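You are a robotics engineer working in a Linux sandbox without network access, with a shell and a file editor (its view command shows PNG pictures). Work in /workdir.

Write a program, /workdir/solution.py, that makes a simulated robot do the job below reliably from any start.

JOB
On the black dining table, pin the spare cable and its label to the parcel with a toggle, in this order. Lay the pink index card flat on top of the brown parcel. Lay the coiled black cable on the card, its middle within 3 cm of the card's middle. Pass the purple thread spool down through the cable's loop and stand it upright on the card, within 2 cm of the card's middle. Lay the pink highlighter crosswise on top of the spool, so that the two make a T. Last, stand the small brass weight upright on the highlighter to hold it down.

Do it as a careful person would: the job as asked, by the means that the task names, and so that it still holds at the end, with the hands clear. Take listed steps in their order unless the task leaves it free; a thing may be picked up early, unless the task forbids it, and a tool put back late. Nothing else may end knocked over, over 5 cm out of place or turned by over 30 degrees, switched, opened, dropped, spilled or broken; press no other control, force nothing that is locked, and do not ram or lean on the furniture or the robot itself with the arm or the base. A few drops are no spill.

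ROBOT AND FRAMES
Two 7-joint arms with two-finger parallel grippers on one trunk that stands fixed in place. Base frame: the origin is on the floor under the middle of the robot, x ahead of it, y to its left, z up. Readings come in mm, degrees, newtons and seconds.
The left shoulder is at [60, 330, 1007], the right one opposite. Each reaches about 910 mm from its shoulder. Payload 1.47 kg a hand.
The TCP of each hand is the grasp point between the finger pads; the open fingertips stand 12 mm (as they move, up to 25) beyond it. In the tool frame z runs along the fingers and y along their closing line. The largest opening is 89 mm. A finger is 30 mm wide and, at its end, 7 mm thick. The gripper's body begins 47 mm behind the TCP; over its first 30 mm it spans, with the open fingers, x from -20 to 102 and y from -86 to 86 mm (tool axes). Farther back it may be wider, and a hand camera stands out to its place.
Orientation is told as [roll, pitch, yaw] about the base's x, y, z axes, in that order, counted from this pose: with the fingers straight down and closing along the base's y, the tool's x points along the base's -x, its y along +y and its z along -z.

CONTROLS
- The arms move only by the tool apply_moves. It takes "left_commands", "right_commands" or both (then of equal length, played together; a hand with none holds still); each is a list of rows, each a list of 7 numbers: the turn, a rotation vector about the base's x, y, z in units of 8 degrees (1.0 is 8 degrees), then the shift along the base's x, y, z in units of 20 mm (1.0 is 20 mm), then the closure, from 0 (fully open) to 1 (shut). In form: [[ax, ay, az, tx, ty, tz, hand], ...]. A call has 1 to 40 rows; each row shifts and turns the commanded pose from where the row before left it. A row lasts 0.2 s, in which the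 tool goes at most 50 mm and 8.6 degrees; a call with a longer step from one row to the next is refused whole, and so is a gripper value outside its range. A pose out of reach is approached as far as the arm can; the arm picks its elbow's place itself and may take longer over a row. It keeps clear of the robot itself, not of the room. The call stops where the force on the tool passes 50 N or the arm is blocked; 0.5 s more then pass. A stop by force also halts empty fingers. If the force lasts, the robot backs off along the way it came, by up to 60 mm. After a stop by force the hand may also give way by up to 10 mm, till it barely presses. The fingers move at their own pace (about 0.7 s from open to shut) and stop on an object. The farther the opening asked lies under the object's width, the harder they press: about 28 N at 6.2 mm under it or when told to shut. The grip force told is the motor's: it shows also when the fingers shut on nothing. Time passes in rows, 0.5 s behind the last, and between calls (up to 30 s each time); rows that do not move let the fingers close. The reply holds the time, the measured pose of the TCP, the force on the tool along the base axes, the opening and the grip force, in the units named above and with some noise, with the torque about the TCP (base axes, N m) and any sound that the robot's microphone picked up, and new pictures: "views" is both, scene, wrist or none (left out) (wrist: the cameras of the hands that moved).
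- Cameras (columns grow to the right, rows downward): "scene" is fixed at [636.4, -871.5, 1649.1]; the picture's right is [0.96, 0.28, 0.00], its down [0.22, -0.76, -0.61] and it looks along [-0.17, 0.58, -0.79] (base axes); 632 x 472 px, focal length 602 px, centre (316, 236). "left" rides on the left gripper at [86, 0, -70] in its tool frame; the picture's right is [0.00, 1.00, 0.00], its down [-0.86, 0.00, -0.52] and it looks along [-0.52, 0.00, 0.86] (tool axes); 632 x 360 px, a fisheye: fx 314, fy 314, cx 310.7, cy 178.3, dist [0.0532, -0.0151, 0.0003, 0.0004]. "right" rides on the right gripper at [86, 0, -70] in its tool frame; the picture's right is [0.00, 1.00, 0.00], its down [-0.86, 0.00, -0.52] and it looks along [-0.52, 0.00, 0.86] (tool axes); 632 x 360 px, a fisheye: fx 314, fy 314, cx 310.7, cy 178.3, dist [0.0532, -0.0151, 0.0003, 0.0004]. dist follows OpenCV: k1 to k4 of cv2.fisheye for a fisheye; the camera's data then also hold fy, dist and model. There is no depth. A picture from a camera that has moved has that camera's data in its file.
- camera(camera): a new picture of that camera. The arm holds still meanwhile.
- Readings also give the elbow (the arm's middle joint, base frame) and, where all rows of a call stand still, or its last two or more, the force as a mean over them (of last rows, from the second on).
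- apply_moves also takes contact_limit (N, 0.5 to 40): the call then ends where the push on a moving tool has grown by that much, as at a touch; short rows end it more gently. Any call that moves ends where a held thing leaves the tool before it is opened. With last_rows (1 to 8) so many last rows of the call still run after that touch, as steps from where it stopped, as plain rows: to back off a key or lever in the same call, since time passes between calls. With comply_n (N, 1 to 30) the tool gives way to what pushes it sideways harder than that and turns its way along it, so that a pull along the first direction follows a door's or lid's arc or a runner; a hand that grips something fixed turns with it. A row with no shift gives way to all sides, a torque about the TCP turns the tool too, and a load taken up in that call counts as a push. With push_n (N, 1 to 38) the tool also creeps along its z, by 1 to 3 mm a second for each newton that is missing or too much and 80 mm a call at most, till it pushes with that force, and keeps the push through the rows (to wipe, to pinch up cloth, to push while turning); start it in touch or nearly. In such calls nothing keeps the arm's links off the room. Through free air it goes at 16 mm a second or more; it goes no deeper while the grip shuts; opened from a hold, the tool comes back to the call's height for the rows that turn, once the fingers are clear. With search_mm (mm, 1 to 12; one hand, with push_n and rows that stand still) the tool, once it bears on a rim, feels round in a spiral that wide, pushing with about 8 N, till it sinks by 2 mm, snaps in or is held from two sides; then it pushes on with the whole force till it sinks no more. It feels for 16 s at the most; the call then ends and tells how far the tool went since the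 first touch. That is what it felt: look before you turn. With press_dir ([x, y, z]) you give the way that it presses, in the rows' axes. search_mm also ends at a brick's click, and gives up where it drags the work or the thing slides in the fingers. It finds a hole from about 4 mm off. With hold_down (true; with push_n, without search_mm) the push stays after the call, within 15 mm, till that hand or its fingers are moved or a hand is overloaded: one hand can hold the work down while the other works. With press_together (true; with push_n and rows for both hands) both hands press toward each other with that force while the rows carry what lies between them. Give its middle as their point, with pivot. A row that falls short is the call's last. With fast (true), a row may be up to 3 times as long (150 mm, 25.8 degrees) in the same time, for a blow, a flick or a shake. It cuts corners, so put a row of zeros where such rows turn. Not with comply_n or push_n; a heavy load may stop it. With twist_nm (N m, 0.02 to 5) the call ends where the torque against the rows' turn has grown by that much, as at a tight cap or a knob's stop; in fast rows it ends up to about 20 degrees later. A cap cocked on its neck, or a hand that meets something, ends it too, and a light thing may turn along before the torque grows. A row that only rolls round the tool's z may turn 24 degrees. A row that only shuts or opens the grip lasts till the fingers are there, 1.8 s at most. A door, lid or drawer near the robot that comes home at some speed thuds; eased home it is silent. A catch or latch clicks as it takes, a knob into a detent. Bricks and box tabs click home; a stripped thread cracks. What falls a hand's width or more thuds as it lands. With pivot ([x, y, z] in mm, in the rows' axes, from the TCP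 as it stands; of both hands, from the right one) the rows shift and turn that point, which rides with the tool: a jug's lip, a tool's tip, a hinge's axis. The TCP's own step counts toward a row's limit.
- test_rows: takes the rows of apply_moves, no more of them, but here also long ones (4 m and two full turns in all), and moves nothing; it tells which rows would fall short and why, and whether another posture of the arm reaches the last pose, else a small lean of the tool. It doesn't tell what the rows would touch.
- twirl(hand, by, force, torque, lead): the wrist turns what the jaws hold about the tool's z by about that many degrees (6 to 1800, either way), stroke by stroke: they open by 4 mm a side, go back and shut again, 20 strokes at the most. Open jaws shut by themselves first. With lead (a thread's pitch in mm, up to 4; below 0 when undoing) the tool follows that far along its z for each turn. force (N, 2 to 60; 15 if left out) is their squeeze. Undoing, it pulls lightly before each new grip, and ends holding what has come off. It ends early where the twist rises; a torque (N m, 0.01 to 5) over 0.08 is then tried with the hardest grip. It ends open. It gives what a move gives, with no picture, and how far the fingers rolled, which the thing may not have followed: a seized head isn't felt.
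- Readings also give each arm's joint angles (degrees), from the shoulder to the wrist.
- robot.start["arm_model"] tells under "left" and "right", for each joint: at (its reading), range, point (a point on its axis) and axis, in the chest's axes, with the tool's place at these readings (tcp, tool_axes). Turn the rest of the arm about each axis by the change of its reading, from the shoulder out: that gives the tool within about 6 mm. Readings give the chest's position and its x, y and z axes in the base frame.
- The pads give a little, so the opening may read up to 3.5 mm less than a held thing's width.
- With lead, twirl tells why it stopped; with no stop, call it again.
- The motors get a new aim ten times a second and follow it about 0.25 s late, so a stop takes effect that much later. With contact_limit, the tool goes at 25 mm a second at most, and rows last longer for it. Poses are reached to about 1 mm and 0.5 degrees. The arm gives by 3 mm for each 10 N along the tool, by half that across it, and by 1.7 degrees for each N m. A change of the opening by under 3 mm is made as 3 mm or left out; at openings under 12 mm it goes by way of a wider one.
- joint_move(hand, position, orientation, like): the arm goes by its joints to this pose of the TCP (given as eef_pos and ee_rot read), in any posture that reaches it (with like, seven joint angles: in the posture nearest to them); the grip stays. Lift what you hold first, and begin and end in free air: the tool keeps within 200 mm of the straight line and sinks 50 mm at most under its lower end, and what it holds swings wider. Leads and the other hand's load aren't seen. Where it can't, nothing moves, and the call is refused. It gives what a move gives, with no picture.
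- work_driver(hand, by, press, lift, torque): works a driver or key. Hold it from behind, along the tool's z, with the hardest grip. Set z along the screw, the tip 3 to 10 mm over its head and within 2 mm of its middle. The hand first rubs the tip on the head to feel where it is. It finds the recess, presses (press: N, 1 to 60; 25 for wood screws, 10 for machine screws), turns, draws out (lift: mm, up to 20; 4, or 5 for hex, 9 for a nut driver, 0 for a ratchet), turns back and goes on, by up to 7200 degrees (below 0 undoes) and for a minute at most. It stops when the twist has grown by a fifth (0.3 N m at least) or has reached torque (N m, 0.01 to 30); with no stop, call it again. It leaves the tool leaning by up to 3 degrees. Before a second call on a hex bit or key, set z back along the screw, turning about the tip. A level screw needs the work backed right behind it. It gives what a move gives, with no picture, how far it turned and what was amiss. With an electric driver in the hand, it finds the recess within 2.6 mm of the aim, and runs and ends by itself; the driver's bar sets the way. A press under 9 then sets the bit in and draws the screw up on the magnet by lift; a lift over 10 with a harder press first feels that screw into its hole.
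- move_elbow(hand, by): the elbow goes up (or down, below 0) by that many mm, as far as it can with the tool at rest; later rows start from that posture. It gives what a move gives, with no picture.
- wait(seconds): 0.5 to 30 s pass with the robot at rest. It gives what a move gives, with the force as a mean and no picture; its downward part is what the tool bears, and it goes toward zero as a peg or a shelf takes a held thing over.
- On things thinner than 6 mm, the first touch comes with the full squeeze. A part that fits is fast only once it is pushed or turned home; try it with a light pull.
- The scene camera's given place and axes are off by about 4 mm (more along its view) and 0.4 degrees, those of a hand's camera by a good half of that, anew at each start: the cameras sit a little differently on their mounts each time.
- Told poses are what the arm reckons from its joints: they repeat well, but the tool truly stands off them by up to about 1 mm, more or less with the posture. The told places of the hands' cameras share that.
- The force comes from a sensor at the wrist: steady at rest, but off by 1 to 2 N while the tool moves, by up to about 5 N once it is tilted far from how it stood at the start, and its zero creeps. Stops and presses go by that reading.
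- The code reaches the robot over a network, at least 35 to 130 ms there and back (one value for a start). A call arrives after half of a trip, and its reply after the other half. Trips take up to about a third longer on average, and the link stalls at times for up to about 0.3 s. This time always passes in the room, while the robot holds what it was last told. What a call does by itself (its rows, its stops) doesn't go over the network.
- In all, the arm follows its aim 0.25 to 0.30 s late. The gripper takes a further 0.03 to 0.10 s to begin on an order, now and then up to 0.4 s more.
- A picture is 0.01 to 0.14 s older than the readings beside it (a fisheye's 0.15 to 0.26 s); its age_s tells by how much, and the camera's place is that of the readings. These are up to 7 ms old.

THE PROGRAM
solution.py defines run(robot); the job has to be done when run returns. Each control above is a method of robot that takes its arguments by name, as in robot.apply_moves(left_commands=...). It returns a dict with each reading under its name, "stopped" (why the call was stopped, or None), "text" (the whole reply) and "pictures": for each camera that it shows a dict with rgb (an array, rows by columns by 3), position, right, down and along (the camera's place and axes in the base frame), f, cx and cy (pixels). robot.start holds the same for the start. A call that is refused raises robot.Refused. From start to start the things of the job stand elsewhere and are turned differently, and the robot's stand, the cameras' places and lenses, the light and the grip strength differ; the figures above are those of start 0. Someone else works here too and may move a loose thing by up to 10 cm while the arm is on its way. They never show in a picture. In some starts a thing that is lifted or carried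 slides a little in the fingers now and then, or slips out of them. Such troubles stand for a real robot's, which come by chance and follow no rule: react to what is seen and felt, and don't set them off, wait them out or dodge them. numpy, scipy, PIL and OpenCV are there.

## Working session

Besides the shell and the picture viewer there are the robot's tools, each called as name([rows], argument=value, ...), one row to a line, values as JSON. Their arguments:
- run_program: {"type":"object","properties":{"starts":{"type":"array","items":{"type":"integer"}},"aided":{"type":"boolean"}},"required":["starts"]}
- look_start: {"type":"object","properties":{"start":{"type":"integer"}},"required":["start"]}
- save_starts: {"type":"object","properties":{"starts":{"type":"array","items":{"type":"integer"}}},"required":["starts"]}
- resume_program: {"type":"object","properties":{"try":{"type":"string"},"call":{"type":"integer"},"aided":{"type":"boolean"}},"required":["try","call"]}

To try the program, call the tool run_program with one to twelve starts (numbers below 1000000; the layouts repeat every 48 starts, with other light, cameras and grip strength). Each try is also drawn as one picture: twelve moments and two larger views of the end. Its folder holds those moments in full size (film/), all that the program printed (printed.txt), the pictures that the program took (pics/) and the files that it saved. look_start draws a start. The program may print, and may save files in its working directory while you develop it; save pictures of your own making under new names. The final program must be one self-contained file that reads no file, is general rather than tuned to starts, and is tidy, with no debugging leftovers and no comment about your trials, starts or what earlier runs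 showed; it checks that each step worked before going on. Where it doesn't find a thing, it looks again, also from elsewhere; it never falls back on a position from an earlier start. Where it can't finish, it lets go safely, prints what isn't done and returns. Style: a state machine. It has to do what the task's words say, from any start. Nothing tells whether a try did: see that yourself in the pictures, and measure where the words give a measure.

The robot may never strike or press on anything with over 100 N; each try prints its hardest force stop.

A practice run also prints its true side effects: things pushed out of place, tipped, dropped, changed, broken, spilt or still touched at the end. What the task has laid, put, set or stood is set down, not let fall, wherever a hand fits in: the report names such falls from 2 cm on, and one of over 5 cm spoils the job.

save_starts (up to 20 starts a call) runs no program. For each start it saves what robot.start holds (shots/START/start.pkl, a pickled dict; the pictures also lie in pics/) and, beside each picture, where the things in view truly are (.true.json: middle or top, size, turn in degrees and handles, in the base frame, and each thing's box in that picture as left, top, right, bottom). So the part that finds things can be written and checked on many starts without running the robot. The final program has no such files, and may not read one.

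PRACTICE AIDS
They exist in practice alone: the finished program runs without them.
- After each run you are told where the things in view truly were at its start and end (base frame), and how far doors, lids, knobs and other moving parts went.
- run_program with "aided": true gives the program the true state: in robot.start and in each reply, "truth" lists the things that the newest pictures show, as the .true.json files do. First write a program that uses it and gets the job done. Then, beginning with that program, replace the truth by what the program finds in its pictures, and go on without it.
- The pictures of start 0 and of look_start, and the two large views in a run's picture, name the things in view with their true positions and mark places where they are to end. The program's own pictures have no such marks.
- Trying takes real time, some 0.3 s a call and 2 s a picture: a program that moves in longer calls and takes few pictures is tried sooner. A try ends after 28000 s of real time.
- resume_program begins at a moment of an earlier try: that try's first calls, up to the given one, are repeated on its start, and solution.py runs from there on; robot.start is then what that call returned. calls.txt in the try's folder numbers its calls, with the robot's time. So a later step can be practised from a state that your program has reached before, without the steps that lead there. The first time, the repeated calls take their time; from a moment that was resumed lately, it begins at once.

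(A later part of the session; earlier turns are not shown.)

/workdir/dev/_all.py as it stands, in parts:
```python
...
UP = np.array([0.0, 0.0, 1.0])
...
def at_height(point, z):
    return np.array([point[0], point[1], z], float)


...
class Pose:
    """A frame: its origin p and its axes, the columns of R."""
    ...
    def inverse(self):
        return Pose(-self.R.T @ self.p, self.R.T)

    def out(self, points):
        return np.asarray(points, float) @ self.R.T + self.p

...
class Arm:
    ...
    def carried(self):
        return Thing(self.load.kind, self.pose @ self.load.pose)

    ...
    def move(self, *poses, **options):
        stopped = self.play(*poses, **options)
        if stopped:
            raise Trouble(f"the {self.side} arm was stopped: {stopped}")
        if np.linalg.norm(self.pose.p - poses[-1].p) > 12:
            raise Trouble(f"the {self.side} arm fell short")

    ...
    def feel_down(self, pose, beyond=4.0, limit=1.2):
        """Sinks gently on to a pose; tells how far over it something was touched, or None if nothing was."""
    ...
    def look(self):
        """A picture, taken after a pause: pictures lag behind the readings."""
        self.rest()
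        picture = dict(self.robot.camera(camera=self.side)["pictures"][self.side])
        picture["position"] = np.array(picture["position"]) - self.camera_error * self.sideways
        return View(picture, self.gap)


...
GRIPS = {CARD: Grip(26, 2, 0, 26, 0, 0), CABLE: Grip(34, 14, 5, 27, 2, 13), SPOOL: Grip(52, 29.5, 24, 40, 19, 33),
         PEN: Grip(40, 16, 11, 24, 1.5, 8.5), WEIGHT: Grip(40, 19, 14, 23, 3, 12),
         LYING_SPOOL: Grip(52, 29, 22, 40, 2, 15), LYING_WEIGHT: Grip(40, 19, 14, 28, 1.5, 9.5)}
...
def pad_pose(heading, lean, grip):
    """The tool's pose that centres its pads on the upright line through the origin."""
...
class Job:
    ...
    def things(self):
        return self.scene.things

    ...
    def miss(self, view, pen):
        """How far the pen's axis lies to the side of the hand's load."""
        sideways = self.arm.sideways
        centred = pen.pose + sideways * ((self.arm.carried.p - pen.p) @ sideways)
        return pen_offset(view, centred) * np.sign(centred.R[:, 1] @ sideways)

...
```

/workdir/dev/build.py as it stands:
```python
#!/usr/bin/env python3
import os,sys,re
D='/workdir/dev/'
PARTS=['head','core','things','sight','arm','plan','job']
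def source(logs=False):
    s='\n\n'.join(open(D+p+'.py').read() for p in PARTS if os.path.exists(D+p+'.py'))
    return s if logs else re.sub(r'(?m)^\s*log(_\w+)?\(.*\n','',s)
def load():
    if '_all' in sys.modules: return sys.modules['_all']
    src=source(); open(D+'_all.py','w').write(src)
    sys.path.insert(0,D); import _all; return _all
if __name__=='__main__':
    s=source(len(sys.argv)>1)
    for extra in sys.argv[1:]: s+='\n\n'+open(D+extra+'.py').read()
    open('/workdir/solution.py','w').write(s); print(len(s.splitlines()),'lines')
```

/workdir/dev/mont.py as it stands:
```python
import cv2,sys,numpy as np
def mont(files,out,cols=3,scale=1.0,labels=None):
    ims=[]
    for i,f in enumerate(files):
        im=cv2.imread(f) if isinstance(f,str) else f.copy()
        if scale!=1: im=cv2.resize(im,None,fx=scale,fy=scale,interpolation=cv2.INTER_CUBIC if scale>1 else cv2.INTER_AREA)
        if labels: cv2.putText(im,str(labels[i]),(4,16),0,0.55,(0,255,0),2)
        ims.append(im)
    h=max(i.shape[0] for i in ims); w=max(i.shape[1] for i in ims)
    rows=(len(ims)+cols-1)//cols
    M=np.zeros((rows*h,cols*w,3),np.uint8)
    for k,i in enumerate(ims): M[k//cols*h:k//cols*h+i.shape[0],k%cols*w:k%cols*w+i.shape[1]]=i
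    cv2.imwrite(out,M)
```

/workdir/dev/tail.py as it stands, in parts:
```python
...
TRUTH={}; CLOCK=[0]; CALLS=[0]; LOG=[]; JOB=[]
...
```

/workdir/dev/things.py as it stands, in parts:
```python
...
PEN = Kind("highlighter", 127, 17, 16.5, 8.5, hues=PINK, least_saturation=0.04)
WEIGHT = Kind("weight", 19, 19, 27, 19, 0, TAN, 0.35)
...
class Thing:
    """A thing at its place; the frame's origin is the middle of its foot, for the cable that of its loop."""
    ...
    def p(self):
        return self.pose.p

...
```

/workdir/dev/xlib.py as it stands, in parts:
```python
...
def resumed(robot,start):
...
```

resume_program(try="runs/023_start0", call=43, aided=true)

```text
start 0: the program ran to its end; ended at 85 s after 15 calls; force stops 0; side effects: card is still touched; picture: runs/024_start0/film.png
truly, at the start (base frame, mm): index card middle [679.0, -446.0, 741.0], turned 168.0 degrees; small parcel middle [782.0, -39.0, 757.0], turned -29.0 degrees; coiled cable middle [655.0, 211.0, 747.0], turned -90.0 degrees; thread spool middle [685.0, -155.0, 760.0], turned -113.0 degrees; highlighter middle [568.0, -199.0, 748.0], turned -155.0 degrees; brass weight middle [680.0, -383.0, 753.0], turned 156.0 degrees
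truly, at the end (base frame, mm): index card middle [620.0, -463.0, 741.0], turned 174.0 degrees; small parcel middle [782.0, -39.0, 757.0], turned -29.0 degrees; coiled cable middle [655.0, 211.0, 747.0], turned -90.0 degrees; thread spool middle [685.0, -155.0, 760.0], turned -113.0 degrees; highlighter middle [568.0, -199.0, 748.0], turned -155.0 degrees; brass weight middle [680.0, -383.0, 753.0], turned 156.0 degrees
```

```bash
cd /workdir; grep -v "pic\| T " runs/024_start0/log.txt | cut -c1-190; python3 - <<'E'
import sys; sys.path.insert(0,'dev')
from mont import *
f=['runs/023_start0/pics/050_right.png','runs/023_start0/pics/096_right.png']
mont(f,'view/a.png',2,1,[x[-16:] for x in f])
E
```

```text
[ 694.4 -451.6  765.3] [[ -8.38690777 -27.05592405   1.06724978]
 [ -9.56800764 -33.95555134   1.05515138]
 [  1.0618912   28.14109426   1.16403698]
 [  2.24299107  35.04072155   1.17613539]]
[-1.7, 0.6, 7.7] 26
[685.2, -453.9, 765.4] [0.0, 8.6, 159.6] [2.6, 1.0, 7.6] 56.4 None [672.0, -448.0, 741.0] 169.0
[674.2, -458.0, 765.7] [-0.2, 8.7, 161.0] [3.4, 1.0, 6.7] 56.4 None [662.0, -451.0, 741.0] 170.0
[662.7, -461.3, 765.4] [-0.1, 8.6, 162.5] [4.0, 0.8, 7.8] 56.7 None [651.0, -454.0, 741.0] 171.0
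[651.7, -464.3, 765.6] [0.0, 8.6, 163.9] [3.3, 0.2, 7.8] 56.4 None [641.0, -457.0, 741.0] 172.0
[640.7, -467.9, 765.3] [-0.1, 8.6, 165.6] [3.4, 1.0, 7.7] 56.4 None [631.0, -460.0, 741.0] 173.0
[629.7, -471.3, 765.5] [0.0, 8.9, 166.9] [3.5, 1.5, 8.0] 56.7 None [620.0, -462.0, 741.0] 174.0
```

View /workdir/view/a.png

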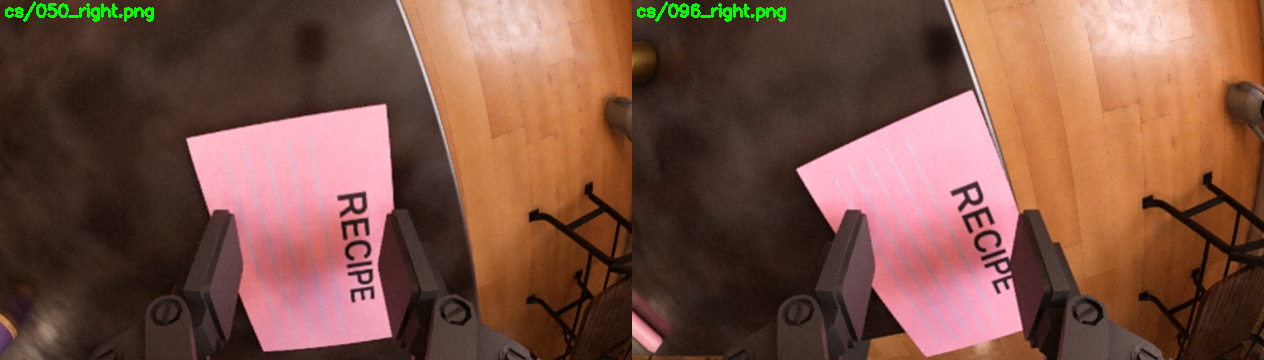

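```bash
cd /workdir; cat > dev/x2.py <<'E'
def run(robot):
    job=resumed(robot,0); arm=job.arms[1]; r=job.robot; arm.closure=1-14/89; job.arm=arm
    arm.load=Thing(WEIGHT,pad_pose(0,31,GRIPS[WEIGHT]).inverse()); s=arm.sideways; base=arm.aim
    arm.move(base+UP*2); v=arm.look(); pen=job.things[PEN]
    line=arm.carried.p@s+job.miss(v,pen)+0.0; out('line',line-(base@arm.load.pose).p@s)
    base=base+s*(line-(base@arm.load.pose).p@s)
    seq=[0,.3,0,.3,.6,.3,0,-.3,-.6,-.3,0,0]
    for name in ('plain','same side','same side one call','high'):
        res=[]
        for d in seq:
            rest=base+s*d; here=Pose(at_height(arm.aim.p,base.p[2]),arm.aim.R)
            if name=='plain': arm.move(rest+UP*1.8)
            if name=='same side': arm.move(here+UP*2.5); arm.move(rest+UP*2.5+s*-2.5); arm.move(rest+UP*2.5,step=.8)
            if name=='same side one call': arm.move(here+UP*3,here+UP*3,rest+UP*3+s*2.5,rest+UP*3+s*2.5,rest+UP*3,step=1.5)
            if name=='high': arm.move(here+UP*3,rest+UP*6,step=3)
            air=arm.carried.p@s-line
            o=arm.feel_down(rest,beyond=2.5); a=arm.carried.p@s-line
            res.append((d,a-d,air-d))
            if len(res) in (5,9):
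                v=arm.look(); out('   ',name,'off %.2f miss %.2f pen at %.2f tilt'%(arm.carried.p@s-line,job.miss(v,pen),arm.carried.p@s-line+job.miss(v,pen)),TRUTH[PEN]['tilt'])
        e=np.array(res); out(name,'land',np.round(e[:,1],2).tolist(),'sd %.2f'%e[:,1].std(),'air',np.round(e[:,2],1).tolist())
    arm.move(arm.aim+UP*3); v=arm.look(); out('free pen at %.2f'%(arm.carried.p@s-line+job.miss(v,pen)))
E
python3 dev/build.py tail xlib x2
```

```text
1739 lines
```

resume_program(try="runs/023_start0", call=271, aided=true)

```text
start 0: the program ran to its end; ended at 628 s after 143 calls; force stops 1, the hardest at 50 N; side effects: none; picture: runs/025_start0/film.png
truly, at the start (base frame, mm): index card middle [679.0, -446.0, 741.0], turned 168.0 degrees; small parcel middle [782.0, -39.0, 757.0], turned -29.0 degrees; coiled cable middle [655.0, 211.0, 747.0], turned -90.0 degrees; thread spool middle [685.0, -155.0, 760.0], turned -113.0 degrees; highlighter middle [568.0, -199.0, 748.0], turned -155.0 degrees; brass weight middle [680.0, -383.0, 753.0], turned 156.0 degrees
truly, at the end (base frame, mm): index card middle [773.0, -43.0, 776.0], turned -119.0 degrees; small parcel middle [782.0, -39.0, 757.0], turned -29.0 degrees; coiled cable middle [687.0, 138.0, 747.0], turned -89.0 degrees; thread spool middle [780.0, -29.0, 797.0], turned -105.0 degrees; highlighter middle [646.0, -134.0, 749.0], turned -157.0 degrees; brass weight middle [680.0, -383.0, 753.0], turned 156.0 degrees; marker pen middle [951.0, 40.0, 749.0], turned -90.0 degrees
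```

```bash
cd /workdir; grep -v "pic\| T " runs/025_start0/log.txt | cut -c1-250
```

```text
line 6.411782976842744
    plain off 0.53 miss 2.90 pen at 3.43 tilt 0
    plain off -1.09 miss 4.08 pen at 2.98 tilt 0
plain land [0.3, 0.0, 0.34, -0.09, -0.16, 0.23, 0.25, 0.34, -0.59, -0.62, -0.79, -0.39] sd 0.39 air [-0.0, 0.4, 0.3, 0.3, 0.6, 0.5, 0.9, 1.0, 0.8, -0.4, -0.7, -0.7]
    same side off 1.49 miss 2.13 pen at 3.61 tilt 0
    same side off -0.42 miss 3.33 pen at 2.91 tilt 0
same side land [-0.44, -0.42, -0.12, -0.16, 0.84, -0.13, -0.17, 0.01, 0.18, 0.56, 0.53, 0.78] sd 0.43 air [-1.0, -0.8, -0.3, -0.3, -0.2, 1.7, 0.1, -0.2, -0.1, 0.2, 0.4, 0.7]
    same side one call off 0.70 miss 2.88 pen at 3.58 tilt 0
    same side one call off -0.48 miss 3.63 pen at 3.14 tilt 0
same side one call land [0.64, -0.5, -0.51, -0.04, 0.1, 0.23, 0.4, 0.23, 0.21, -0.23, 0.21, 0.44] sd 0.34 air [0.6, 1.8, -0.6, -0.4, -0.6, 0.1, -0.0, 0.5, 0.1, 0.3, -0.3, 0.1]
    high off 1.06 miss 2.28 pen at 3.33 tilt 0
    high off -0.04 miss 3.13 pen at 3.08 tilt 0
high land [0.13, 0.11, 0.04, 0.45, 0.46, 0.49, 0.04, 0.66, 0.56, -0.15, 0.39, 0.27] sd 0.24 air [-0.3, 0.7, 0.5, 0.2, 0.4, 0.2, 0.7, 0.4, 0.6, 0.1, -0.1, 0.4]
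free pen at 3.42
```

```bash
cd /workdir; ls; ls dev; wc -l dev/*.py; cat dev/build.py dev/ed.py
```

```text
dev
pics
runs
shots
solution.py
start0
view
__pycache__
_all.py
arm.py
build.py
core.py
data.py
e1.py
e2.py
e3.py
e4.py
e5.py
e6.py
e7.py
e8.py
ed.py
job.py
job_old.py
lib0.py
m.py
mont.py
plan.py
plan_old.py
sight.py
t_close.py
t_pen.py
t_pen2.py
t_plan.py
t_plan2.py
t_plan3.py
t_right.py
t_rim.py
t_sil.py
t_survey.py
t_w.py
tables.pkl
tail.py
things.py
x1.py
x2.py
xlib.py
z1.py
z2.py
  1612 dev/_all.py
   158 dev/arm.py
    15 dev/build.py
   167 dev/core.py
    13 dev/data.py
    23 dev/e1.py
    28 dev/e2.py
    21 dev/e3.py
    24 dev/e4.py
    19 dev/e5.py
    41 dev/e6.py
    41 dev/e7.py
    44 dev/e8.py
     9 dev/ed.py
   572 dev/job.py
   525 dev/job_old.py
   122 dev/lib0.py
     9 dev/m.py
    13 dev/mont.py
   391 dev/plan.py
   347 dev/plan_old.py
   219 dev/sight.py
    21 dev/t_close.py
    17 dev/t_pen.py
    22 dev/t_pen2.py
    25 dev/t_plan.py
    31 dev/t_plan2.py
    44 dev/t_plan3.py
    20 dev/t_right.py
    16 dev/t_rim.py
    14 dev/t_sil.py
    31 dev/t_survey.py
     8 dev/t_w.py
    59 dev/tail.py
   118 dev/things.py
    15 dev/x1.py
    22 dev/x2.py
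    17 dev/xlib.py
     8 dev/z1.py
     9 dev/z2.py
  4910 total
#!/usr/bin/env python3
import os,sys,re
D='/workdir/dev/'
PARTS=['head','core','things','sight','arm','plan','job']
def source(logs=False):
    s='\n\n'.join(open(D+p+'.py').read() for p in PARTS if os.path.exists(D+p+'.py'))
    return s if logs else re.sub(r'(?m)^\s*log(_\w+)?\(.*\n','',s)
def load():
    if '_all' in sys.modules: return sys.modules['_all']
    src=source(); open(D+'_all.py','w').write(src)
    sys.path.insert(0,D); import _all; return _all
if __name__=='__main__':
    s=source(len(sys.argv)>1)
    for extra in sys.argv[1:]: s+='\n\n'+open(D+extra+'.py').read()
    open('/workdir/solution.py','w').write(s); print(len(s.splitlines()),'lines')
def sub(f,*pairs):
    f='/workdir/dev/'+f; s=open(f).read()
    for a,b in zip(pairs[::2],pairs[1::2]):
        assert s.count(a)==1,(f,s.count(a),a)
        s=s.replace(a,b)
    open(f,'w').write(s)
def between(f,a,b,new):
    f='/workdir/dev/'+f; s=open(f).read(); i=s.index(a); j=s.index(b,i+1) if b else len(s)
    open(f,'w').write(s[:i]+new+s[j:])
```

```bash
cd /workdir/dev; cat core.py things.py
```

```text
import contextlib
import enum
import functools
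import itertools
from collections import Counter
from dataclasses import dataclass, replace

import cv2
import numpy as np
from scipy import ndimage, optimize, sparse
from scipy.spatial.transform import Rotation

# ---------------------------------------------------------------- geometry

UP = np.array([0.0, 0.0, 1.0])
TOOL_AT_REST = np.diag([-1.0, 1.0, -1.0])
SIDES = ("left", "right")


def about(axis, degrees):
    """Rotation matrices about the x, y or z axis (0, 1, 2), for one angle or an array of them."""
    a = np.radians(degrees)
    i, j = (axis + 1) % 3, (axis + 2) % 3
    m = np.zeros(np.shape(a) + (3, 3))
    m[..., axis, axis] = 1
    m[..., i, i] = m[..., j, j] = np.cos(a)
    m[..., j, i], m[..., i, j] = np.sin(a), -np.sin(a)
    return m


def wrap(degrees, period=360.0):
    return (degrees + period / 2) % period - period / 2


def way(degrees):
    """The level unit vector with this heading."""
    return about(2, degrees)[..., 0]


def heading_of(vector):
    return float(np.degrees(np.arctan2(vector[1], vector[0])))


def at_height(point, z):
    return np.array([point[0], point[1], z], float)


def apart(a, b):
    """The distance of two points as seen from above."""
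    return float(np.hypot(a[0] - b[0], a[1] - b[1]))


def leaning(heading, lean, roll=0.0):
    """Tool axes with the fingertips swung from straight down toward a heading, the camera ahead of them."""
    return about(2, heading) @ about(1, -lean) @ np.diag([1.0, -1.0, -1.0]) @ about(2, roll)


class Pose:
    """A frame: its origin p and its axes, the columns of R."""

    def __init__(self, p, R):
        self.p, self.R = np.array(p, float), np.array(R, float)

    def __matmul__(self, other):
        return Pose(self.out(other.p), self.R @ other.R)

    def __add__(self, shift):
        return Pose(self.p + shift, self.R)

    def inverse(self):
        return Pose(-self.R.T @ self.p, self.R.T)

    def out(self, points):
        return np.asarray(points, float) @ self.R.T + self.p

    def into(self, points):
        return (np.asarray(points, float) - self.p) @ self.R

    def turn_to(self, other):
        return Rotation.from_matrix(other.R @ self.R.T).as_rotvec(degrees=True)

    def toward(self, other, share):
        turn = Rotation.from_rotvec(self.turn_to(other) * share, degrees=True).as_matrix()
        return Pose(self.p + (other.p - self.p) * share, turn @ self.R)


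# ---------------------------------------------------------------- the robot

OPEN = 89.0
FINGER_HALF_WIDTH, FINGER_THICKNESS = 15.0, 7.0
CAMERA_TILT = 31.0
CAMERA_ON_TOOL = Pose([86.0, 0.0, -70.0], about(1, -CAMERA_TILT) @ about(2, 90))


def tip_reach(gap):
    """How far the fingertips stand beyond the TCP: they ride on links of 55 mm."""
    return np.sqrt(55.0 ** 2 - (gap / 2 - 9.0) ** 2) - 29.3


def finger_pieces(gap):
    """The corners of the fingers' convex parts, in the tool's frame."""
    sections = [(0, 0, FINGER_THICKNESS), (32, 0, 11), (36, 0, 19), (64, 0, 40), (75, 0, 44)]
    rims = [[(x, gap / 2 + y, tip_reach(gap) - back) for x in (-FINGER_HALF_WIDTH, FINGER_HALF_WIDTH) for y in span]
            for back, *span in sections]
    return [np.array(a + b) * [1, side, 1] for a, b in zip(rims, rims[1:]) for side in (-1, 1)]


def lattice(xs, ys, zs):
    return np.stack(np.meshgrid(xs, ys, zs), -1).reshape(-1, 3).astype(float)


@functools.lru_cache
def hand_points(gap):
    """Points on the hand in the tool's frame, and the room that each of them needs."""
    fingers = np.vstack([np.linspace(*np.split(np.linspace(piece[[0, 1, 4, 5]], piece[[2, 3, 6, 7]], 5), 2, 1), 5)
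                        .reshape(-1, 3) for piece in finger_pieces(gap)])
    body = np.vstack([lattice([-20, 20], [-50, -25, 0, 25, 50], [-47]),
                      lattice([-36, 0, 36], [-60, -30, 0, 30, 60], [-77, -110, -150]),
                      lattice([60, 102], [-22, 22], [-47, -75, -105])])
    wrist = lattice([0], [0], [-180, -220, -260])
    return np.vstack([fingers, body, wrist]), np.repeat([0.0, 8.0, 60.0], [len(fingers), len(body), len(wrist)])


class Chain:
    """Closed-form kinematics of one arm, from the model that the robot tells."""

    def __init__(self, model, chest):
        points, axes = np.array(model["point"]), np.array(model["axis"])
        frame, origins, signs = Pose(np.zeros(3), np.eye(3)), [], []
        for point, axis, reading in zip(points, axes, model["at"]):
            origins.append(frame.out(point))
            signs.append(np.sign((frame.R @ axis).sum()))
            back = Rotation.from_rotvec(-reading * axis / np.linalg.norm(axis), degrees=True).as_matrix()
            frame = frame @ Pose(point - back @ point, back)
        tool = frame @ Pose(model["tcp"], np.transpose(model["tool_axes"]))
        self.signs, self.limits, self.tool_axes = np.array(signs), np.array(model["range"]), np.round(tool.R)
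        self.shoulder = origins[1] + chest
        self.upper, self.fore, self.hand = origins[3] - origins[1], origins[5] - origins[3], tool.p - origins[5]

    @property
    def length(self):
        return np.linalg.norm(self.upper) + np.linalg.norm(self.fore)

    def postures(self, pose, slack=8.0):
        """All postures at a pose, in steps of the last joint: joint angles, elbows and wrists."""
        q7 = np.tile(np.arange(-168.0, 169.0, 4.0), 2)
        hand = pose.R @ self.tool_axes.T @ about(2, -q7)
        wrist = pose.p - hand @ self.hand
        span = wrist - self.shoulder
        a, b, length = np.linalg.norm(self.upper), np.linalg.norm(self.fore), np.linalg.norm(span, axis=1)
        straight = np.arctan2(self.upper[0], self.upper[2]) - np.arctan2(self.fore[0], self.fore[2])
        q4 = np.degrees(straight + np.arccos(np.clip((length ** 2 - a * a - b * b) / (2 * a * b), -1, 1)))
        in_fore, in_hand = about(1, -q4) @ self.upper + self.fore, np.einsum("nij,ni->nj", hand, span)
        sine = -in_hand[:, 1] / in_fore[:, 0]
        q5 = np.degrees(np.arcsin(np.clip(sine, -1, 1)))
        q5[len(q5) // 2:] = wrap(180 - q5[len(q5) // 2:])
        q6 = wrap(np.degrees(np.arctan2(in_fore[:, 0] * np.cos(np.radians(q5)), in_fore[:, 2])
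                             - np.arctan2(in_hand[:, 0], in_hand[:, 2])))
        upper = hand @ about(1, -q6) @ about(2, -q5) @ about(1, -q4)
        lean = np.where(upper[:, 0, 2] < 0, -1.0, 1.0)
        q1 = np.degrees(np.arctan2(lean * upper[:, 1, 2], lean * upper[:, 0, 2]))
        q2 = lean * np.degrees(np.arccos(np.clip(upper[:, 2, 2], -1, 1)))
        q3 = np.degrees(np.arctan2(lean * upper[:, 2, 1], -lean * upper[:, 2, 0]))
        joints = np.stack([q1, q2, q3, q4, q5, q6, q7], 1) * self.signs
        good = ((length < a + b - slack) & (np.abs(sine) < 1)
                & (joints > self.limits[:, 0] + 8).all(1) & (joints < self.limits[:, 1] - 8).all(1))
        return joints[good], (self.shoulder + upper @ self.upper)[good], wrist[good]
# ---------------------------------------------------------------- the things

TABLE_TOP = 740.0


def stroke(a, b):
    """Points along a straight edge, each with the edge's direction."""
    a, b = complex(*a), complex(*b)
    count = max(2, int(abs(b - a) / 3))
    return np.column_stack([a + (b - a) * (np.arange(count) + 0.5) / count, np.full(count, (b - a) / abs(b - a))])


def box(x0, x1, y0, y1):
    corners = [(x0, y0), (x1, y0), (x1, y1), (x0, y1)]
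    return np.vstack([stroke(corners[i - 1], corners[i]) for i in range(4)])


def ring(radius):
    spokes = np.exp(2j * np.pi * np.arange(32) / 32)
    return np.column_stack([radius * spokes, 1j * spokes])


@dataclass(frozen=True, eq=False)
class Kind:
    """What a thing looks like from above: its outline lies at `level` over its foot and repeats with `period`."""
    name: str
    length: float
    width: float
    height: float
    level: float
    period: float = 180.0
    hues: tuple = None
    least_saturation: float = 0.0
    edges: np.ndarray = None
    overhang: float = 0.0

    @property
    def outline(self):
        if self.edges is not None:
            return self.edges
        if not self.period:
            return ring(self.width / 2)
        return box(-self.length / 2, self.length / 2, -self.width / 2, self.width / 2)

    def clearance(self, x, y):
        """The distance from the footprint, below zero inside it."""
        radius = self.width / 2 if self.overhang or not self.period else 0.0
        dx = np.abs(x - self.overhang / 2) - (self.length / 2 - radius)
        dy = np.abs(y) - (self.width / 2 - radius)
        return np.hypot(np.maximum(dx, 0), np.maximum(dy, 0)) + np.minimum(np.maximum(dx, dy), 0) - radius


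PINK, TAN, GREEN, PURPLE = (-100.0, 14.0), (18.0, 56.0), (80.0, 170.0), (240.0, 305.0)
LOOP_INNER, LOOP_OUTER = 24.5, 35.0
CARD = Kind("index card", 127, 76, 2, 2, hues=PINK, least_saturation=0.04)
PARCEL = Kind("parcel", 120, 80, 35, 35, hues=TAN, least_saturation=0.15)
CABLE = Kind("cable", 121, 70, 14, 8, 360, overhang=51,
             edges=np.vstack([ring(LOOP_INNER + 1), ring(30), ring(LOOP_OUTER - 1),
                              box(51, 86, 5, 17), box(51, 86, -16.5, -8.5)]))
SPOOL = Kind("spool", 30, 30, 40, 40, 0, TAN, 0.15)
PEN = Kind("highlighter", 127, 17, 16.5, 8.5, hues=PINK, least_saturation=0.04)
WEIGHT = Kind("weight", 19, 19, 27, 19, 0, TAN, 0.35)
MARKER = Kind("green marker", 135, 20, 20, 10, hues=GREEN, least_saturation=0.2)
LYING_SPOOL = Kind("spool on its side", 40, 30, 30, 15, hues=PURPLE, least_saturation=0.15)
LYING_WEIGHT = Kind("weight on its side", 28, 19, 19, 9.5, 360, TAN, 0.35, overhang=10,
                    edges=np.vstack([box(-9, 9, -9.5, 9.5), stroke((11, 3.5), (18, 3.5)), stroke((11, -3.5), (18, -3.5)),
                                     stroke((18, -3), (18, 3))]))
TOPPLED = {SPOOL: LYING_SPOOL, WEIGHT: LYING_WEIGHT}


def guises(kind):
    return (kind, TOPPLED[kind]) if kind in TOPPLED else (kind,)


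@dataclass
class Thing:
    """A thing at its place; the frame's origin is the middle of its foot, for the cable that of its loop."""
    kind: Kind
    pose: Pose
    match: float = 1.0

    @property
    def p(self):
        return self.pose.p

    @property
    def yaw(self):
        return heading_of(self.pose.R[:, 0])

    @property
    def top(self):
        return self.p[2] + self.kind.height

    @property
    def raised(self):
        return self.p[2] > TABLE_TOP + 10

    @property
    def toppled(self):
        return self.kind in TOPPLED.values()

    @property
    def hull(self):
        rim = self.kind.outline[:, 0]
        return self.pose.out([(spot.real, spot.imag, z) for z in (0, self.kind.height) for spot in rim])

    def clearance(self, points):
        local = self.pose.into(points)
        return self.kind.clearance(local[..., 0], local[..., 1])

    def distance(self, points):
        over = np.asarray(points)[..., 2] - self.top
        aside = self.clearance(points)
        return np.where((over > 0) & (aside > 0), np.hypot(over, aside), np.maximum(over, aside))


def standing(kind, foot, yaw=0.0, match=1.0):
    return Thing(kind, Pose(foot, about(2, yaw)), match)
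```

```bash
cd /workdir/dev; cat sight.py arm.py
```

```text
# ---------------------------------------------------------------- pictures

class View:
    """One picture of a hand's camera, and the part of it that the fingers leave free."""

    def __init__(self, picture, gap):
        self.data = picture
        self.rgb = np.asarray(picture["rgb"], np.float32)
        self.pose = Pose(picture["position"], np.column_stack([picture[k] for k in ("right", "down", "along")]))
        self.tool = self.pose @ CAMERA_ON_TOOL.inverse()
        self.free = np.ones(self.rgb.shape[:2], np.float32)
        for piece in finger_pieces(gap):
            cv2.fillConvexPoly(self.free, cv2.convexHull(self.pixels(self.tool.out(piece))).astype(np.int32), 0)
        self.free = cv2.erode(self.free, np.ones((11, 11)))

    def pixels(self, points):
        c = self.data
        x, y, z = np.moveaxis(self.pose.into(points), -1, 0)
        r = np.hypot(x, y) + 1e-9
        angle = np.arctan2(r, z)
        scale = angle * np.polyval([*c["dist"][::-1], 1.0], angle ** 2) / r
        return np.stack([c["cx"] + c["f"] * x * scale, c["cy"] + c["fy"] * y * scale], -1).astype(np.float32)

    def sample(self, grid):
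        """The colours at a grid of points, and whether they are in sight."""
        at = self.pixels(grid)
        return (cv2.remap(self.rgb, at, None, cv2.INTER_LINEAR, borderMode=cv2.BORDER_REPLICATE),
                cv2.remap(self.free, at, None, cv2.INTER_NEAREST))


def blurred(image, sigma):
    return cv2.GaussianBlur(image, (0, 0), sigma)


class Patch:
    """A level square as several views show it together: its colours, and the edges by their doubled angle."""

    def __init__(self, views, middle, reach, step):
        count = int(np.ceil(reach / step))
        axis = np.arange(-count, count + 1) * step
        self.middle, self.step, self.count = np.array(middle, float), step, count
        self.grid = self.middle + np.stack(np.meshgrid(axis, axis, [0.0]), -1)[:, :, 0]
        self.rgb, self.edges, self.strength, total = 0.0, 0.0, 0.0, 1e-9
        for view in views:
            rgb, free = view.sample(self.grid)
            tone = blurred(16 * np.sqrt(rgb + 4), 0.8)
            gy, gx = np.gradient(tone, axis=(0, 1))
            slope = gx + 1j * gy
            edges, power = -(slope ** 2).mean(-1), (np.abs(slope) ** 2).mean(-1)
            glare = cv2.medianBlur(rgb.mean(-1).astype(np.uint8), 2 * int(60 / step) + 1) if len(views) > 1 else 0
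            steepness = (view.pose.p[2] - self.middle[2]) / np.linalg.norm(self.grid - view.pose.p, axis=-1)
            weight = free * steepness ** 4 / (1 + (glare / 90.0) ** 4)
            self.rgb = self.rgb + weight[..., None] * rgb
            self.edges = self.edges + weight * edges / (power + EDGE_FLOOR ** 2)
            self.strength = self.strength + weight * edges / np.sqrt(power + EDGE_FLOOR ** 2)
            total = total + weight
        self.rgb = (self.rgb / total[..., None]).astype(np.float32)
        self.edges, self.strength = self.edges / total, self.strength / total

    def read(self, image, spots):
        """An image's values at spots given as x + iy."""
        at = (spots - complex(*self.middle[:2])) / self.step + self.count * (1 + 1j)
        return ndimage.map_coordinates(image, [at.imag, at.real], order=1)

    def likeness(self, kind):
        """Where the colour is that of this kind of thing."""
        hue, saturation, value = cv2.split(cv2.cvtColor(self.rgb / 255, cv2.COLOR_RGB2HSV))
        low, high = kind.hues
        return (((hue - low) % 360 < high - low) & (saturation > kind.least_saturation) & (value > 0.3)).astype(np.float32)


EDGE_FLOOR = 4.0


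def scan(patch, kind, yaws):
    """For each point of the patch the best match of the outline and colour there, and the yaw that gives it."""
    size = int(np.ceil(np.abs(kind.outline[:, 0]).max() / patch.step)) + 1
    axis = np.arange(-size, size + 1) * patch.step
    spots = axis + 1j * axis[:, None]
    parts = [blurred(part.astype(np.float32), 0.8) for part in (patch.edges.real, patch.edges.imag)]
    colour = patch.likeness(kind) if kind.hues else None
    scores = []
    for turn in np.exp(1j * np.radians(yaws)):
        points, directions = (kind.outline * turn).T
        stamp = np.zeros(spots.shape, np.complex64)
        at = points / patch.step + size * (1 + 1j)
        np.add.at(stamp, (np.rint(at.imag).astype(int), np.rint(at.real).astype(int)), directions ** 2 / len(at))
        score = sum(cv2.filter2D(part, -1, mask.copy(), borderType=cv2.BORDER_CONSTANT)
                    for part, mask in zip(parts, (stamp.real, stamp.imag)))
        if kind.hues:
            inside = (kind.clearance((spots / turn).real, (spots / turn).imag) < -2).astype(np.float32)
            score *= np.minimum(1, 0.1 + 3 * cv2.filter2D(colour, -1, inside / inside.sum()))
        scores.append(score)
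    return np.max(scores, 0), np.asarray(yaws)[np.argmax(scores, 0)]


def fit(patch, kind, spot, yaw):
    """The outline moved on to the strongest edges nearby."""
    lever = np.abs(kind.outline[:, 0]).max()

    def response(image, change):
        turn = np.exp(1j * (np.radians(yaw) + (change[2] / lever if kind.period else 0)))
        points, directions = (kind.outline * turn).T
        return (patch.read(image, points + complex(spot[0] + change[0], spot[1] + change[1])) / directions ** 2).real.mean()

    start = np.vstack([np.zeros(3), np.eye(3) * patch.step])
    best = optimize.minimize(lambda change: -response(patch.strength, change), start[0], method="Nelder-Mead",
                             options=dict(initial_simplex=start, xatol=0.03, fatol=1e-3)).x
    foot = [spot[0] + best[0], spot[1] + best[1], patch.middle[2] - kind.level]
    return standing(kind, foot, yaw + np.degrees(best[2] / lever) * bool(kind.period), response(patch.edges, best))


def search(views, kind, foot, reach, step, allowed=None, yaw=0.0, swing=None):
    """The best match for a thing whose foot is within reach of this one."""
    lever = np.abs(kind.outline[:, 0]).max()
    patch = Patch(views, foot + UP * kind.level, reach + lever + 4 * step, step)
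    swing = min(swing or 180.0, kind.period / 2)
    yaws = yaw + np.linspace(-swing, swing, 1 + 2 * int(np.ceil(np.radians(swing) * lever / (3 * step))))
    score, best_yaw = scan(patch, kind, yaws)
    score *= np.linalg.norm(patch.grid - patch.middle, axis=-1) <= reach
    if allowed:
        score *= allowed(patch.grid)
    peak = np.unravel_index(score.argmax(), score.shape)
    thing = fit(patch, kind, patch.grid[peak], best_yaw[peak])
    thing.match = score[peak]
    return thing


def silhouette(view, thing):
    """A box's kind with the edges that it shows in a view from the side."""
    kind, eye = thing.kind, thing.pose.into(view.pose.p)
    top = lattice([-kind.length / 2, kind.length / 2], [-kind.width / 2, kind.width / 2], [0])[:, :2]
    foot = top + (eye[:2] - top) * kind.level / eye[2]
    corners = cv2.convexHull(np.float32([*top, *foot]))[:, 0]
    return replace(kind, edges=np.vstack([kind.outline, *map(stroke, corners, np.roll(corners, 1, 0))]))


def pen_offset(view, pose):
    """How far a pen's middle lies to the left of this pose, by its flanks before and behind the fingers."""
    step, fits = 0.05, []
    xs, ys = np.r_[-44:-24:0.5, 16:56:1.0], np.arange(-15, 15, step)
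    flanks = np.abs(ys[:, None] - ys - PEN.width) < 1.2
    for slope in np.radians(np.arange(-3, 3.1, 0.25)):
        grid = lattice(xs, ys, [PEN.level]) @ [[1, slope, 0], [0, 1, 0], [0, 0, 1]]
        rgb, _ = view.sample(pose.out(grid).reshape(len(ys), len(xs), 3))
        edge = np.sqrt(np.linalg.norm(ndimage.gaussian_filter(rgb, (0.35 / step, 1.5, 0), (1, 0, 0)), axis=-1)).mean(1)
        pairs = np.outer(edge, edge) * flanks
        fits.append((pairs.max(), ys[list(np.unravel_index(pairs.argmax(), pairs.shape))].mean()))
    return max(fits)[1]


def yellow_disc(view, thing):
    """The spool or the weight, seen from above near where it is thought to be: a disc yellower than what is around it."""
    kind = thing.kind
    patch = Patch([view], thing.p + UP * kind.level, kind.width / 2 + 18, 0.5)
    red, green, blue = cv2.split(blurred(patch.rgb, 1))
    dull, full = (0.05, 0.22) if kind is WEIGHT else (0.02, 0.1)
    yellow = np.clip(((green - blue) / (red + green + blue + 10) - dull) / (full - dull), 0, 1)
    radius = np.linalg.norm(patch.grid - patch.middle, axis=-1)
    disc, halo = radius < kind.width / 2, np.abs(radius - kind.width / 2 - 2) < 2
    score = cv2.filter2D(yellow, -1, disc / disc.sum() - 0.5 * halo / halo.sum()) * (radius < 13)
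    peak = np.unravel_index(score.argmax(), score.shape)
    return standing(kind, patch.grid[peak] - UP * kind.level, thing.yaw, score[peak])


def stayed_put(before, after, weight):
    """Whether the weight's knob and shine are the same in two views."""
    near, wide = (np.log(Patch([view], weight.p + UP * WEIGHT.level, reach, 0.25).rgb.sum(-1) + 20)
                  for view, reach in ((before, 6.5), (after, 7.5)))
    log_note(None, f"same {cv2.matchTemplate(wide, near, cv2.TM_CCOEFF_NORMED).max():.2f} {cv2.matchTemplate(wide, near, cv2.TM_CCOEFF_NORMED)[4, 4]:.2f}")
    return cv2.matchTemplate(wide, near, cv2.TM_CCOEFF_NORMED).max() > 0.75


def rim_scores(patch, rim, shifts, length, cover=None):
    """How much lines along a supposed rim look like the true one: an edge, with the lighter floor beyond it."""
    light = np.log(patch.rgb[..., 0] + 20)
    points = rim.out(lattice(shifts, np.arange(-length / 2, length / 2, 4.0), [0])).reshape(-1, len(shifts), 3)
    line, normal = points[..., 0] + 1j * points[..., 1], complex(*rim.R[:2, 0])
    step_up = patch.read(light, line + 3 * patch.step * normal) - patch.read(light, line - 3 * patch.step * normal)
    edge = (patch.read(patch.strength, line) / -normal ** 2).real
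    bare = cover.clearance(points) > 6 if cover else 1
    return (np.clip(step_up, -0.5, 0.5) * bare).mean(0) * np.maximum((edge * bare).mean(0), 0)


class Table:
    """The table's top, by its near, right and left rims; each rim is a frame with x pointing off the table."""
    WIDTH = 893.0

    def __init__(self, views):
        patch, shifts = Patch(views, [420, 0, TABLE_TOP], 750, 2.5), np.arange(-230, 230.1, 1.25)
        guesses = [Pose(patch.middle, about(2, outward)) for outward in np.arange(168, 192, 0.25)]
        scores = np.array([rim_scores(patch, rim, shifts, 500) for rim in guesses])
        i, j = np.unravel_index(scores.argmax(), scores.shape)
        near = guesses[i] + guesses[i].R[:, 0] * shifts[j]
        right, left = (near @ Pose([-120, side * self.WIDTH / 2, 0], about(2, side * 90)) for side in (1, -1))
        both = ndimage.gaussian_filter1d(rim_scores(patch, right, shifts, 220) + rim_scores(patch, left, -shifts, 220), 1)
        self.rims = [rim + right.R[:, 0] * shifts[both.argmax()] for rim in (near, right, left)]
        self.front = self.rims[0] @ Pose(np.zeros(3), about(2, 180))

    def clearance(self, points):
        """How far points are beyond the rim, below zero over the table."""
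        beyond = np.stack([rim.into(points)[..., 0] for rim in self.rims])
        return np.linalg.norm(np.maximum(beyond, 0), axis=0) + np.minimum(beyond.max(0), 0)

    def depth(self, points):
        """How far points are behind the near rim."""
        return self.front.into(points)[..., 0]

    def refine(self, view, card):
        """Measures anew, in a close view, each rim that runs near the card."""
        shifts = np.arange(-14, 14, 0.5)
        for i, rim in enumerate(self.rims):
            inside, along, _ = rim.into(card.p)
            if -inside < 110:
                rim += rim.R[:, 1] * along
                scores = rim_scores(Patch([view], rim.p, 170, 1.0), rim, shifts, 320, card)
                log_note(None, f"rim {i} {shifts[scores.argmax()]} {scores.max():.2f}")
                if scores.max() > 0.2:
                    self.rims[i] = rim + rim.R[:, 0] * shifts[scores.argmax()]
# ---------------------------------------------------------------- moving an arm

class Trouble(Exception):
    """A step did not go as it should."""


class Lost(Trouble):
    """A thing that the job needs cannot be found."""


class Arm:
    """One arm with its hand and camera. `aim` is the commanded pose, `load` what the hand holds, in the tool's frame."""

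    def __init__(self, robot, side):
        self.robot, self.side = robot, side
        self.chain = Chain(robot.start["arm_model"][side], robot.start["chest position"])
        self.closure, self.load, self.parked, self.camera_error = 0.0, None, False, 0.0
        self.note(robot.start)
        self.aim = self.pose

    def note(self, reply):
        """Takes in a reply's readings, and tells why the call was stopped, if it was."""
        position, angles, self.gap = (reply[f"{self.side}_{name}"] for name in ("eef_pos", "ee_rot", "finger_gap"))
        self.pose = Pose(position, Rotation.from_euler("xyz", angles, degrees=True).as_matrix() @ TOOL_AT_REST)
        return reply.get("stopped")

    @property
    def carried(self):
        return Thing(self.load.kind, self.pose @ self.load.pose)

    @property
    def sideways(self):
        return self.pose.R[:, 1]

    def bearing(self, point):
        return heading_of(point - self.chain.shoulder)

    def outermost(self, pose):
        """Points on the hand and its load at a pose."""
        points = hand_points(round(self.gap))[0]
        return pose.out(np.vstack([points, self.load.hull]) if self.load else points)

    def rows(self, poses, step, turn):
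        rows = []
        for last, pose in zip([self.aim, *poses], poses):
            swing, shift = last.turn_to(pose), pose.p - last.p
            count = max(1, int(np.ceil(max(np.linalg.norm(shift) / step, np.linalg.norm(swing) / turn))))
            rows += [[*(swing / count / 8).tolist(), *(shift / count / 20).tolist(), self.closure]] * count
        return rows

    def can_follow(self, poses):
        reply = self.robot.test_rows(**{f"{self.side}_commands": self.rows(poses, 200, 30)})
        return "fall short" not in reply["text"]

    def play(self, *poses, step=40.0, turn=8.0, **options):
        """Goes through poses, and tells why it was stopped, if it was."""
        rows, start, aim, self.parked = self.rows(poses, step, turn), self.aim, poses[-1], False
        line = aim.p - start.p
        for first in range(0, len(rows), 40):
            stopped = self.note(self.robot.apply_moves(**{f"{self.side}_commands": rows[first:first + 40]}, **options))
            if stopped:
                aim = start.toward(aim, (self.pose.p - start.p) @ line / (line @ line + 1e-9))
                break
        # The commanded pose is not told, but long moves end all around it.
        astray = np.linalg.norm(self.pose.p - aim.p) > 1.6 or np.linalg.norm(self.pose.turn_to(aim)) > 1.0
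        self.aim = aim.toward(self.pose, 1.0 if astray else 0.25 * (np.linalg.norm(line) > 40))
        return stopped

    def move(self, *poses, **options):
        stopped = self.play(*poses, **options)
        if stopped:
            raise Trouble(f"the {self.side} arm was stopped: {stopped}")
        if np.linalg.norm(self.pose.p - poses[-1].p) > 12:
            raise Trouble(f"the {self.side} arm fell short")

    def settle(self, pose):
        """Takes out what a move has left over."""
        for _ in range(2):
            if np.linalg.norm(self.aim.p - pose.p) > 0.5 or np.linalg.norm(self.aim.turn_to(pose)) > 0.3:
                self.move(pose, step=10)

    def swing(self, pose, posture):
        """Goes by the joints to a pose, or somewhat over it, ending near a given posture."""
        angles = Rotation.from_matrix(pose.R @ TOOL_AT_REST).as_euler("xyz", degrees=True)
        stopped = "it finds no way"
        for rise in (0, 30, 80):
            with contextlib.suppress(self.robot.Refused):
                stopped = self.note(self.robot.joint_move(hand=self.side, position=(pose.p + UP * rise).tolist(),
                                                          orientation=angles.tolist(), like=posture.tolist()))
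                self.aim, self.parked = self.pose, False
                break
        if stopped:
            raise Trouble(f"the {self.side} arm was stopped: {stopped}")

    def feel_down(self, pose, beyond=4.0, limit=1.2):
        """Sinks gently on to a pose; tells how far over it something was touched, or None if nothing was."""
        stages = [pose + UP * height for height in (6, -beyond) if self.pose.p[2] > pose.p[2] + height + 1]
        touched = np.inf
        while stages:
            stopped = self.play(stages[0], step=1.0 if len(stages) > 1 else 0.5, contact_limit=limit)
            over = self.pose.p[2] - pose.p[2]
            if not stopped:
                stages.pop(0)
            elif "left the tool" in stopped:
                raise Trouble("it has left the fingers")
            elif over < 2.0 or touched - over < 1.5:
                return over
            else:
                touched = over
        return None

    def drag(self, pose, push):
        """Presses down, moves level to over a pose and lifts off; tells why it was stopped, if it was."""
        options = dict(push_n=push, press_dir=[0, 0, -1])
        self.play(*[self.aim] * 5, **options)
        stopped = self.play(Pose(at_height(pose.p, self.aim.p[2]), pose.R), step=6, turn=2, **options)
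        clear = self.aim + UP * 40
        if self.play(clear, step=10):  # lifting off may be felt as a loss of what the fingers were pressing on
            self.move(clear, step=10)
        return stopped

    def hop_aside(self, by):
        """Sets the load down anew, a hair's breadth to the side. The joints stick, so this takes several small hops."""
        sideways = self.sideways
        target = self.carried.p @ sideways + by
        for _ in range(10):
            left = target - self.carried.p @ sideways
            if abs(left) < 0.15:
                return
            rest = self.aim + sideways * (left if abs(left) > 1 else np.clip(left, -0.3, 0.3))
            self.move(rest + UP * 1.8)
            self.feel_down(rest, beyond=2.5)
            log_note(self, f"hop {left:.2f} -> {target - self.carried.p @ sideways:.2f} aim-pose {(self.aim.p - self.pose.p) @ sideways:.2f}")

    def steady(self):
        """Commands the very pose that the arm has, so that it has no reason to twitch when the fingers move."""
        self.play(self.pose)

    def set_gap(self, gap):
        self.closure = float(np.clip(1 - gap / OPEN, 0, 1))
        self.play(self.aim)

    def holds(self, grip):
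        return abs(self.gap - grip.width) < min(3.5, 0.6 * grip.width)

    def check_hold(self):
        if not self.holds(GRIPS[self.load.kind]):
            raise Trouble("it has left the fingers")

    def rest(self, seconds=0.5):
        self.note(self.robot.wait(seconds=seconds))

    def look(self):
        """A picture, taken after a pause: pictures lag behind the readings."""
        self.rest()
        picture = dict(self.robot.camera(camera=self.side)["pictures"][self.side])
        picture["position"] = np.array(picture["position"]) - self.camera_error * self.sideways
        return View(picture, self.gap)
```

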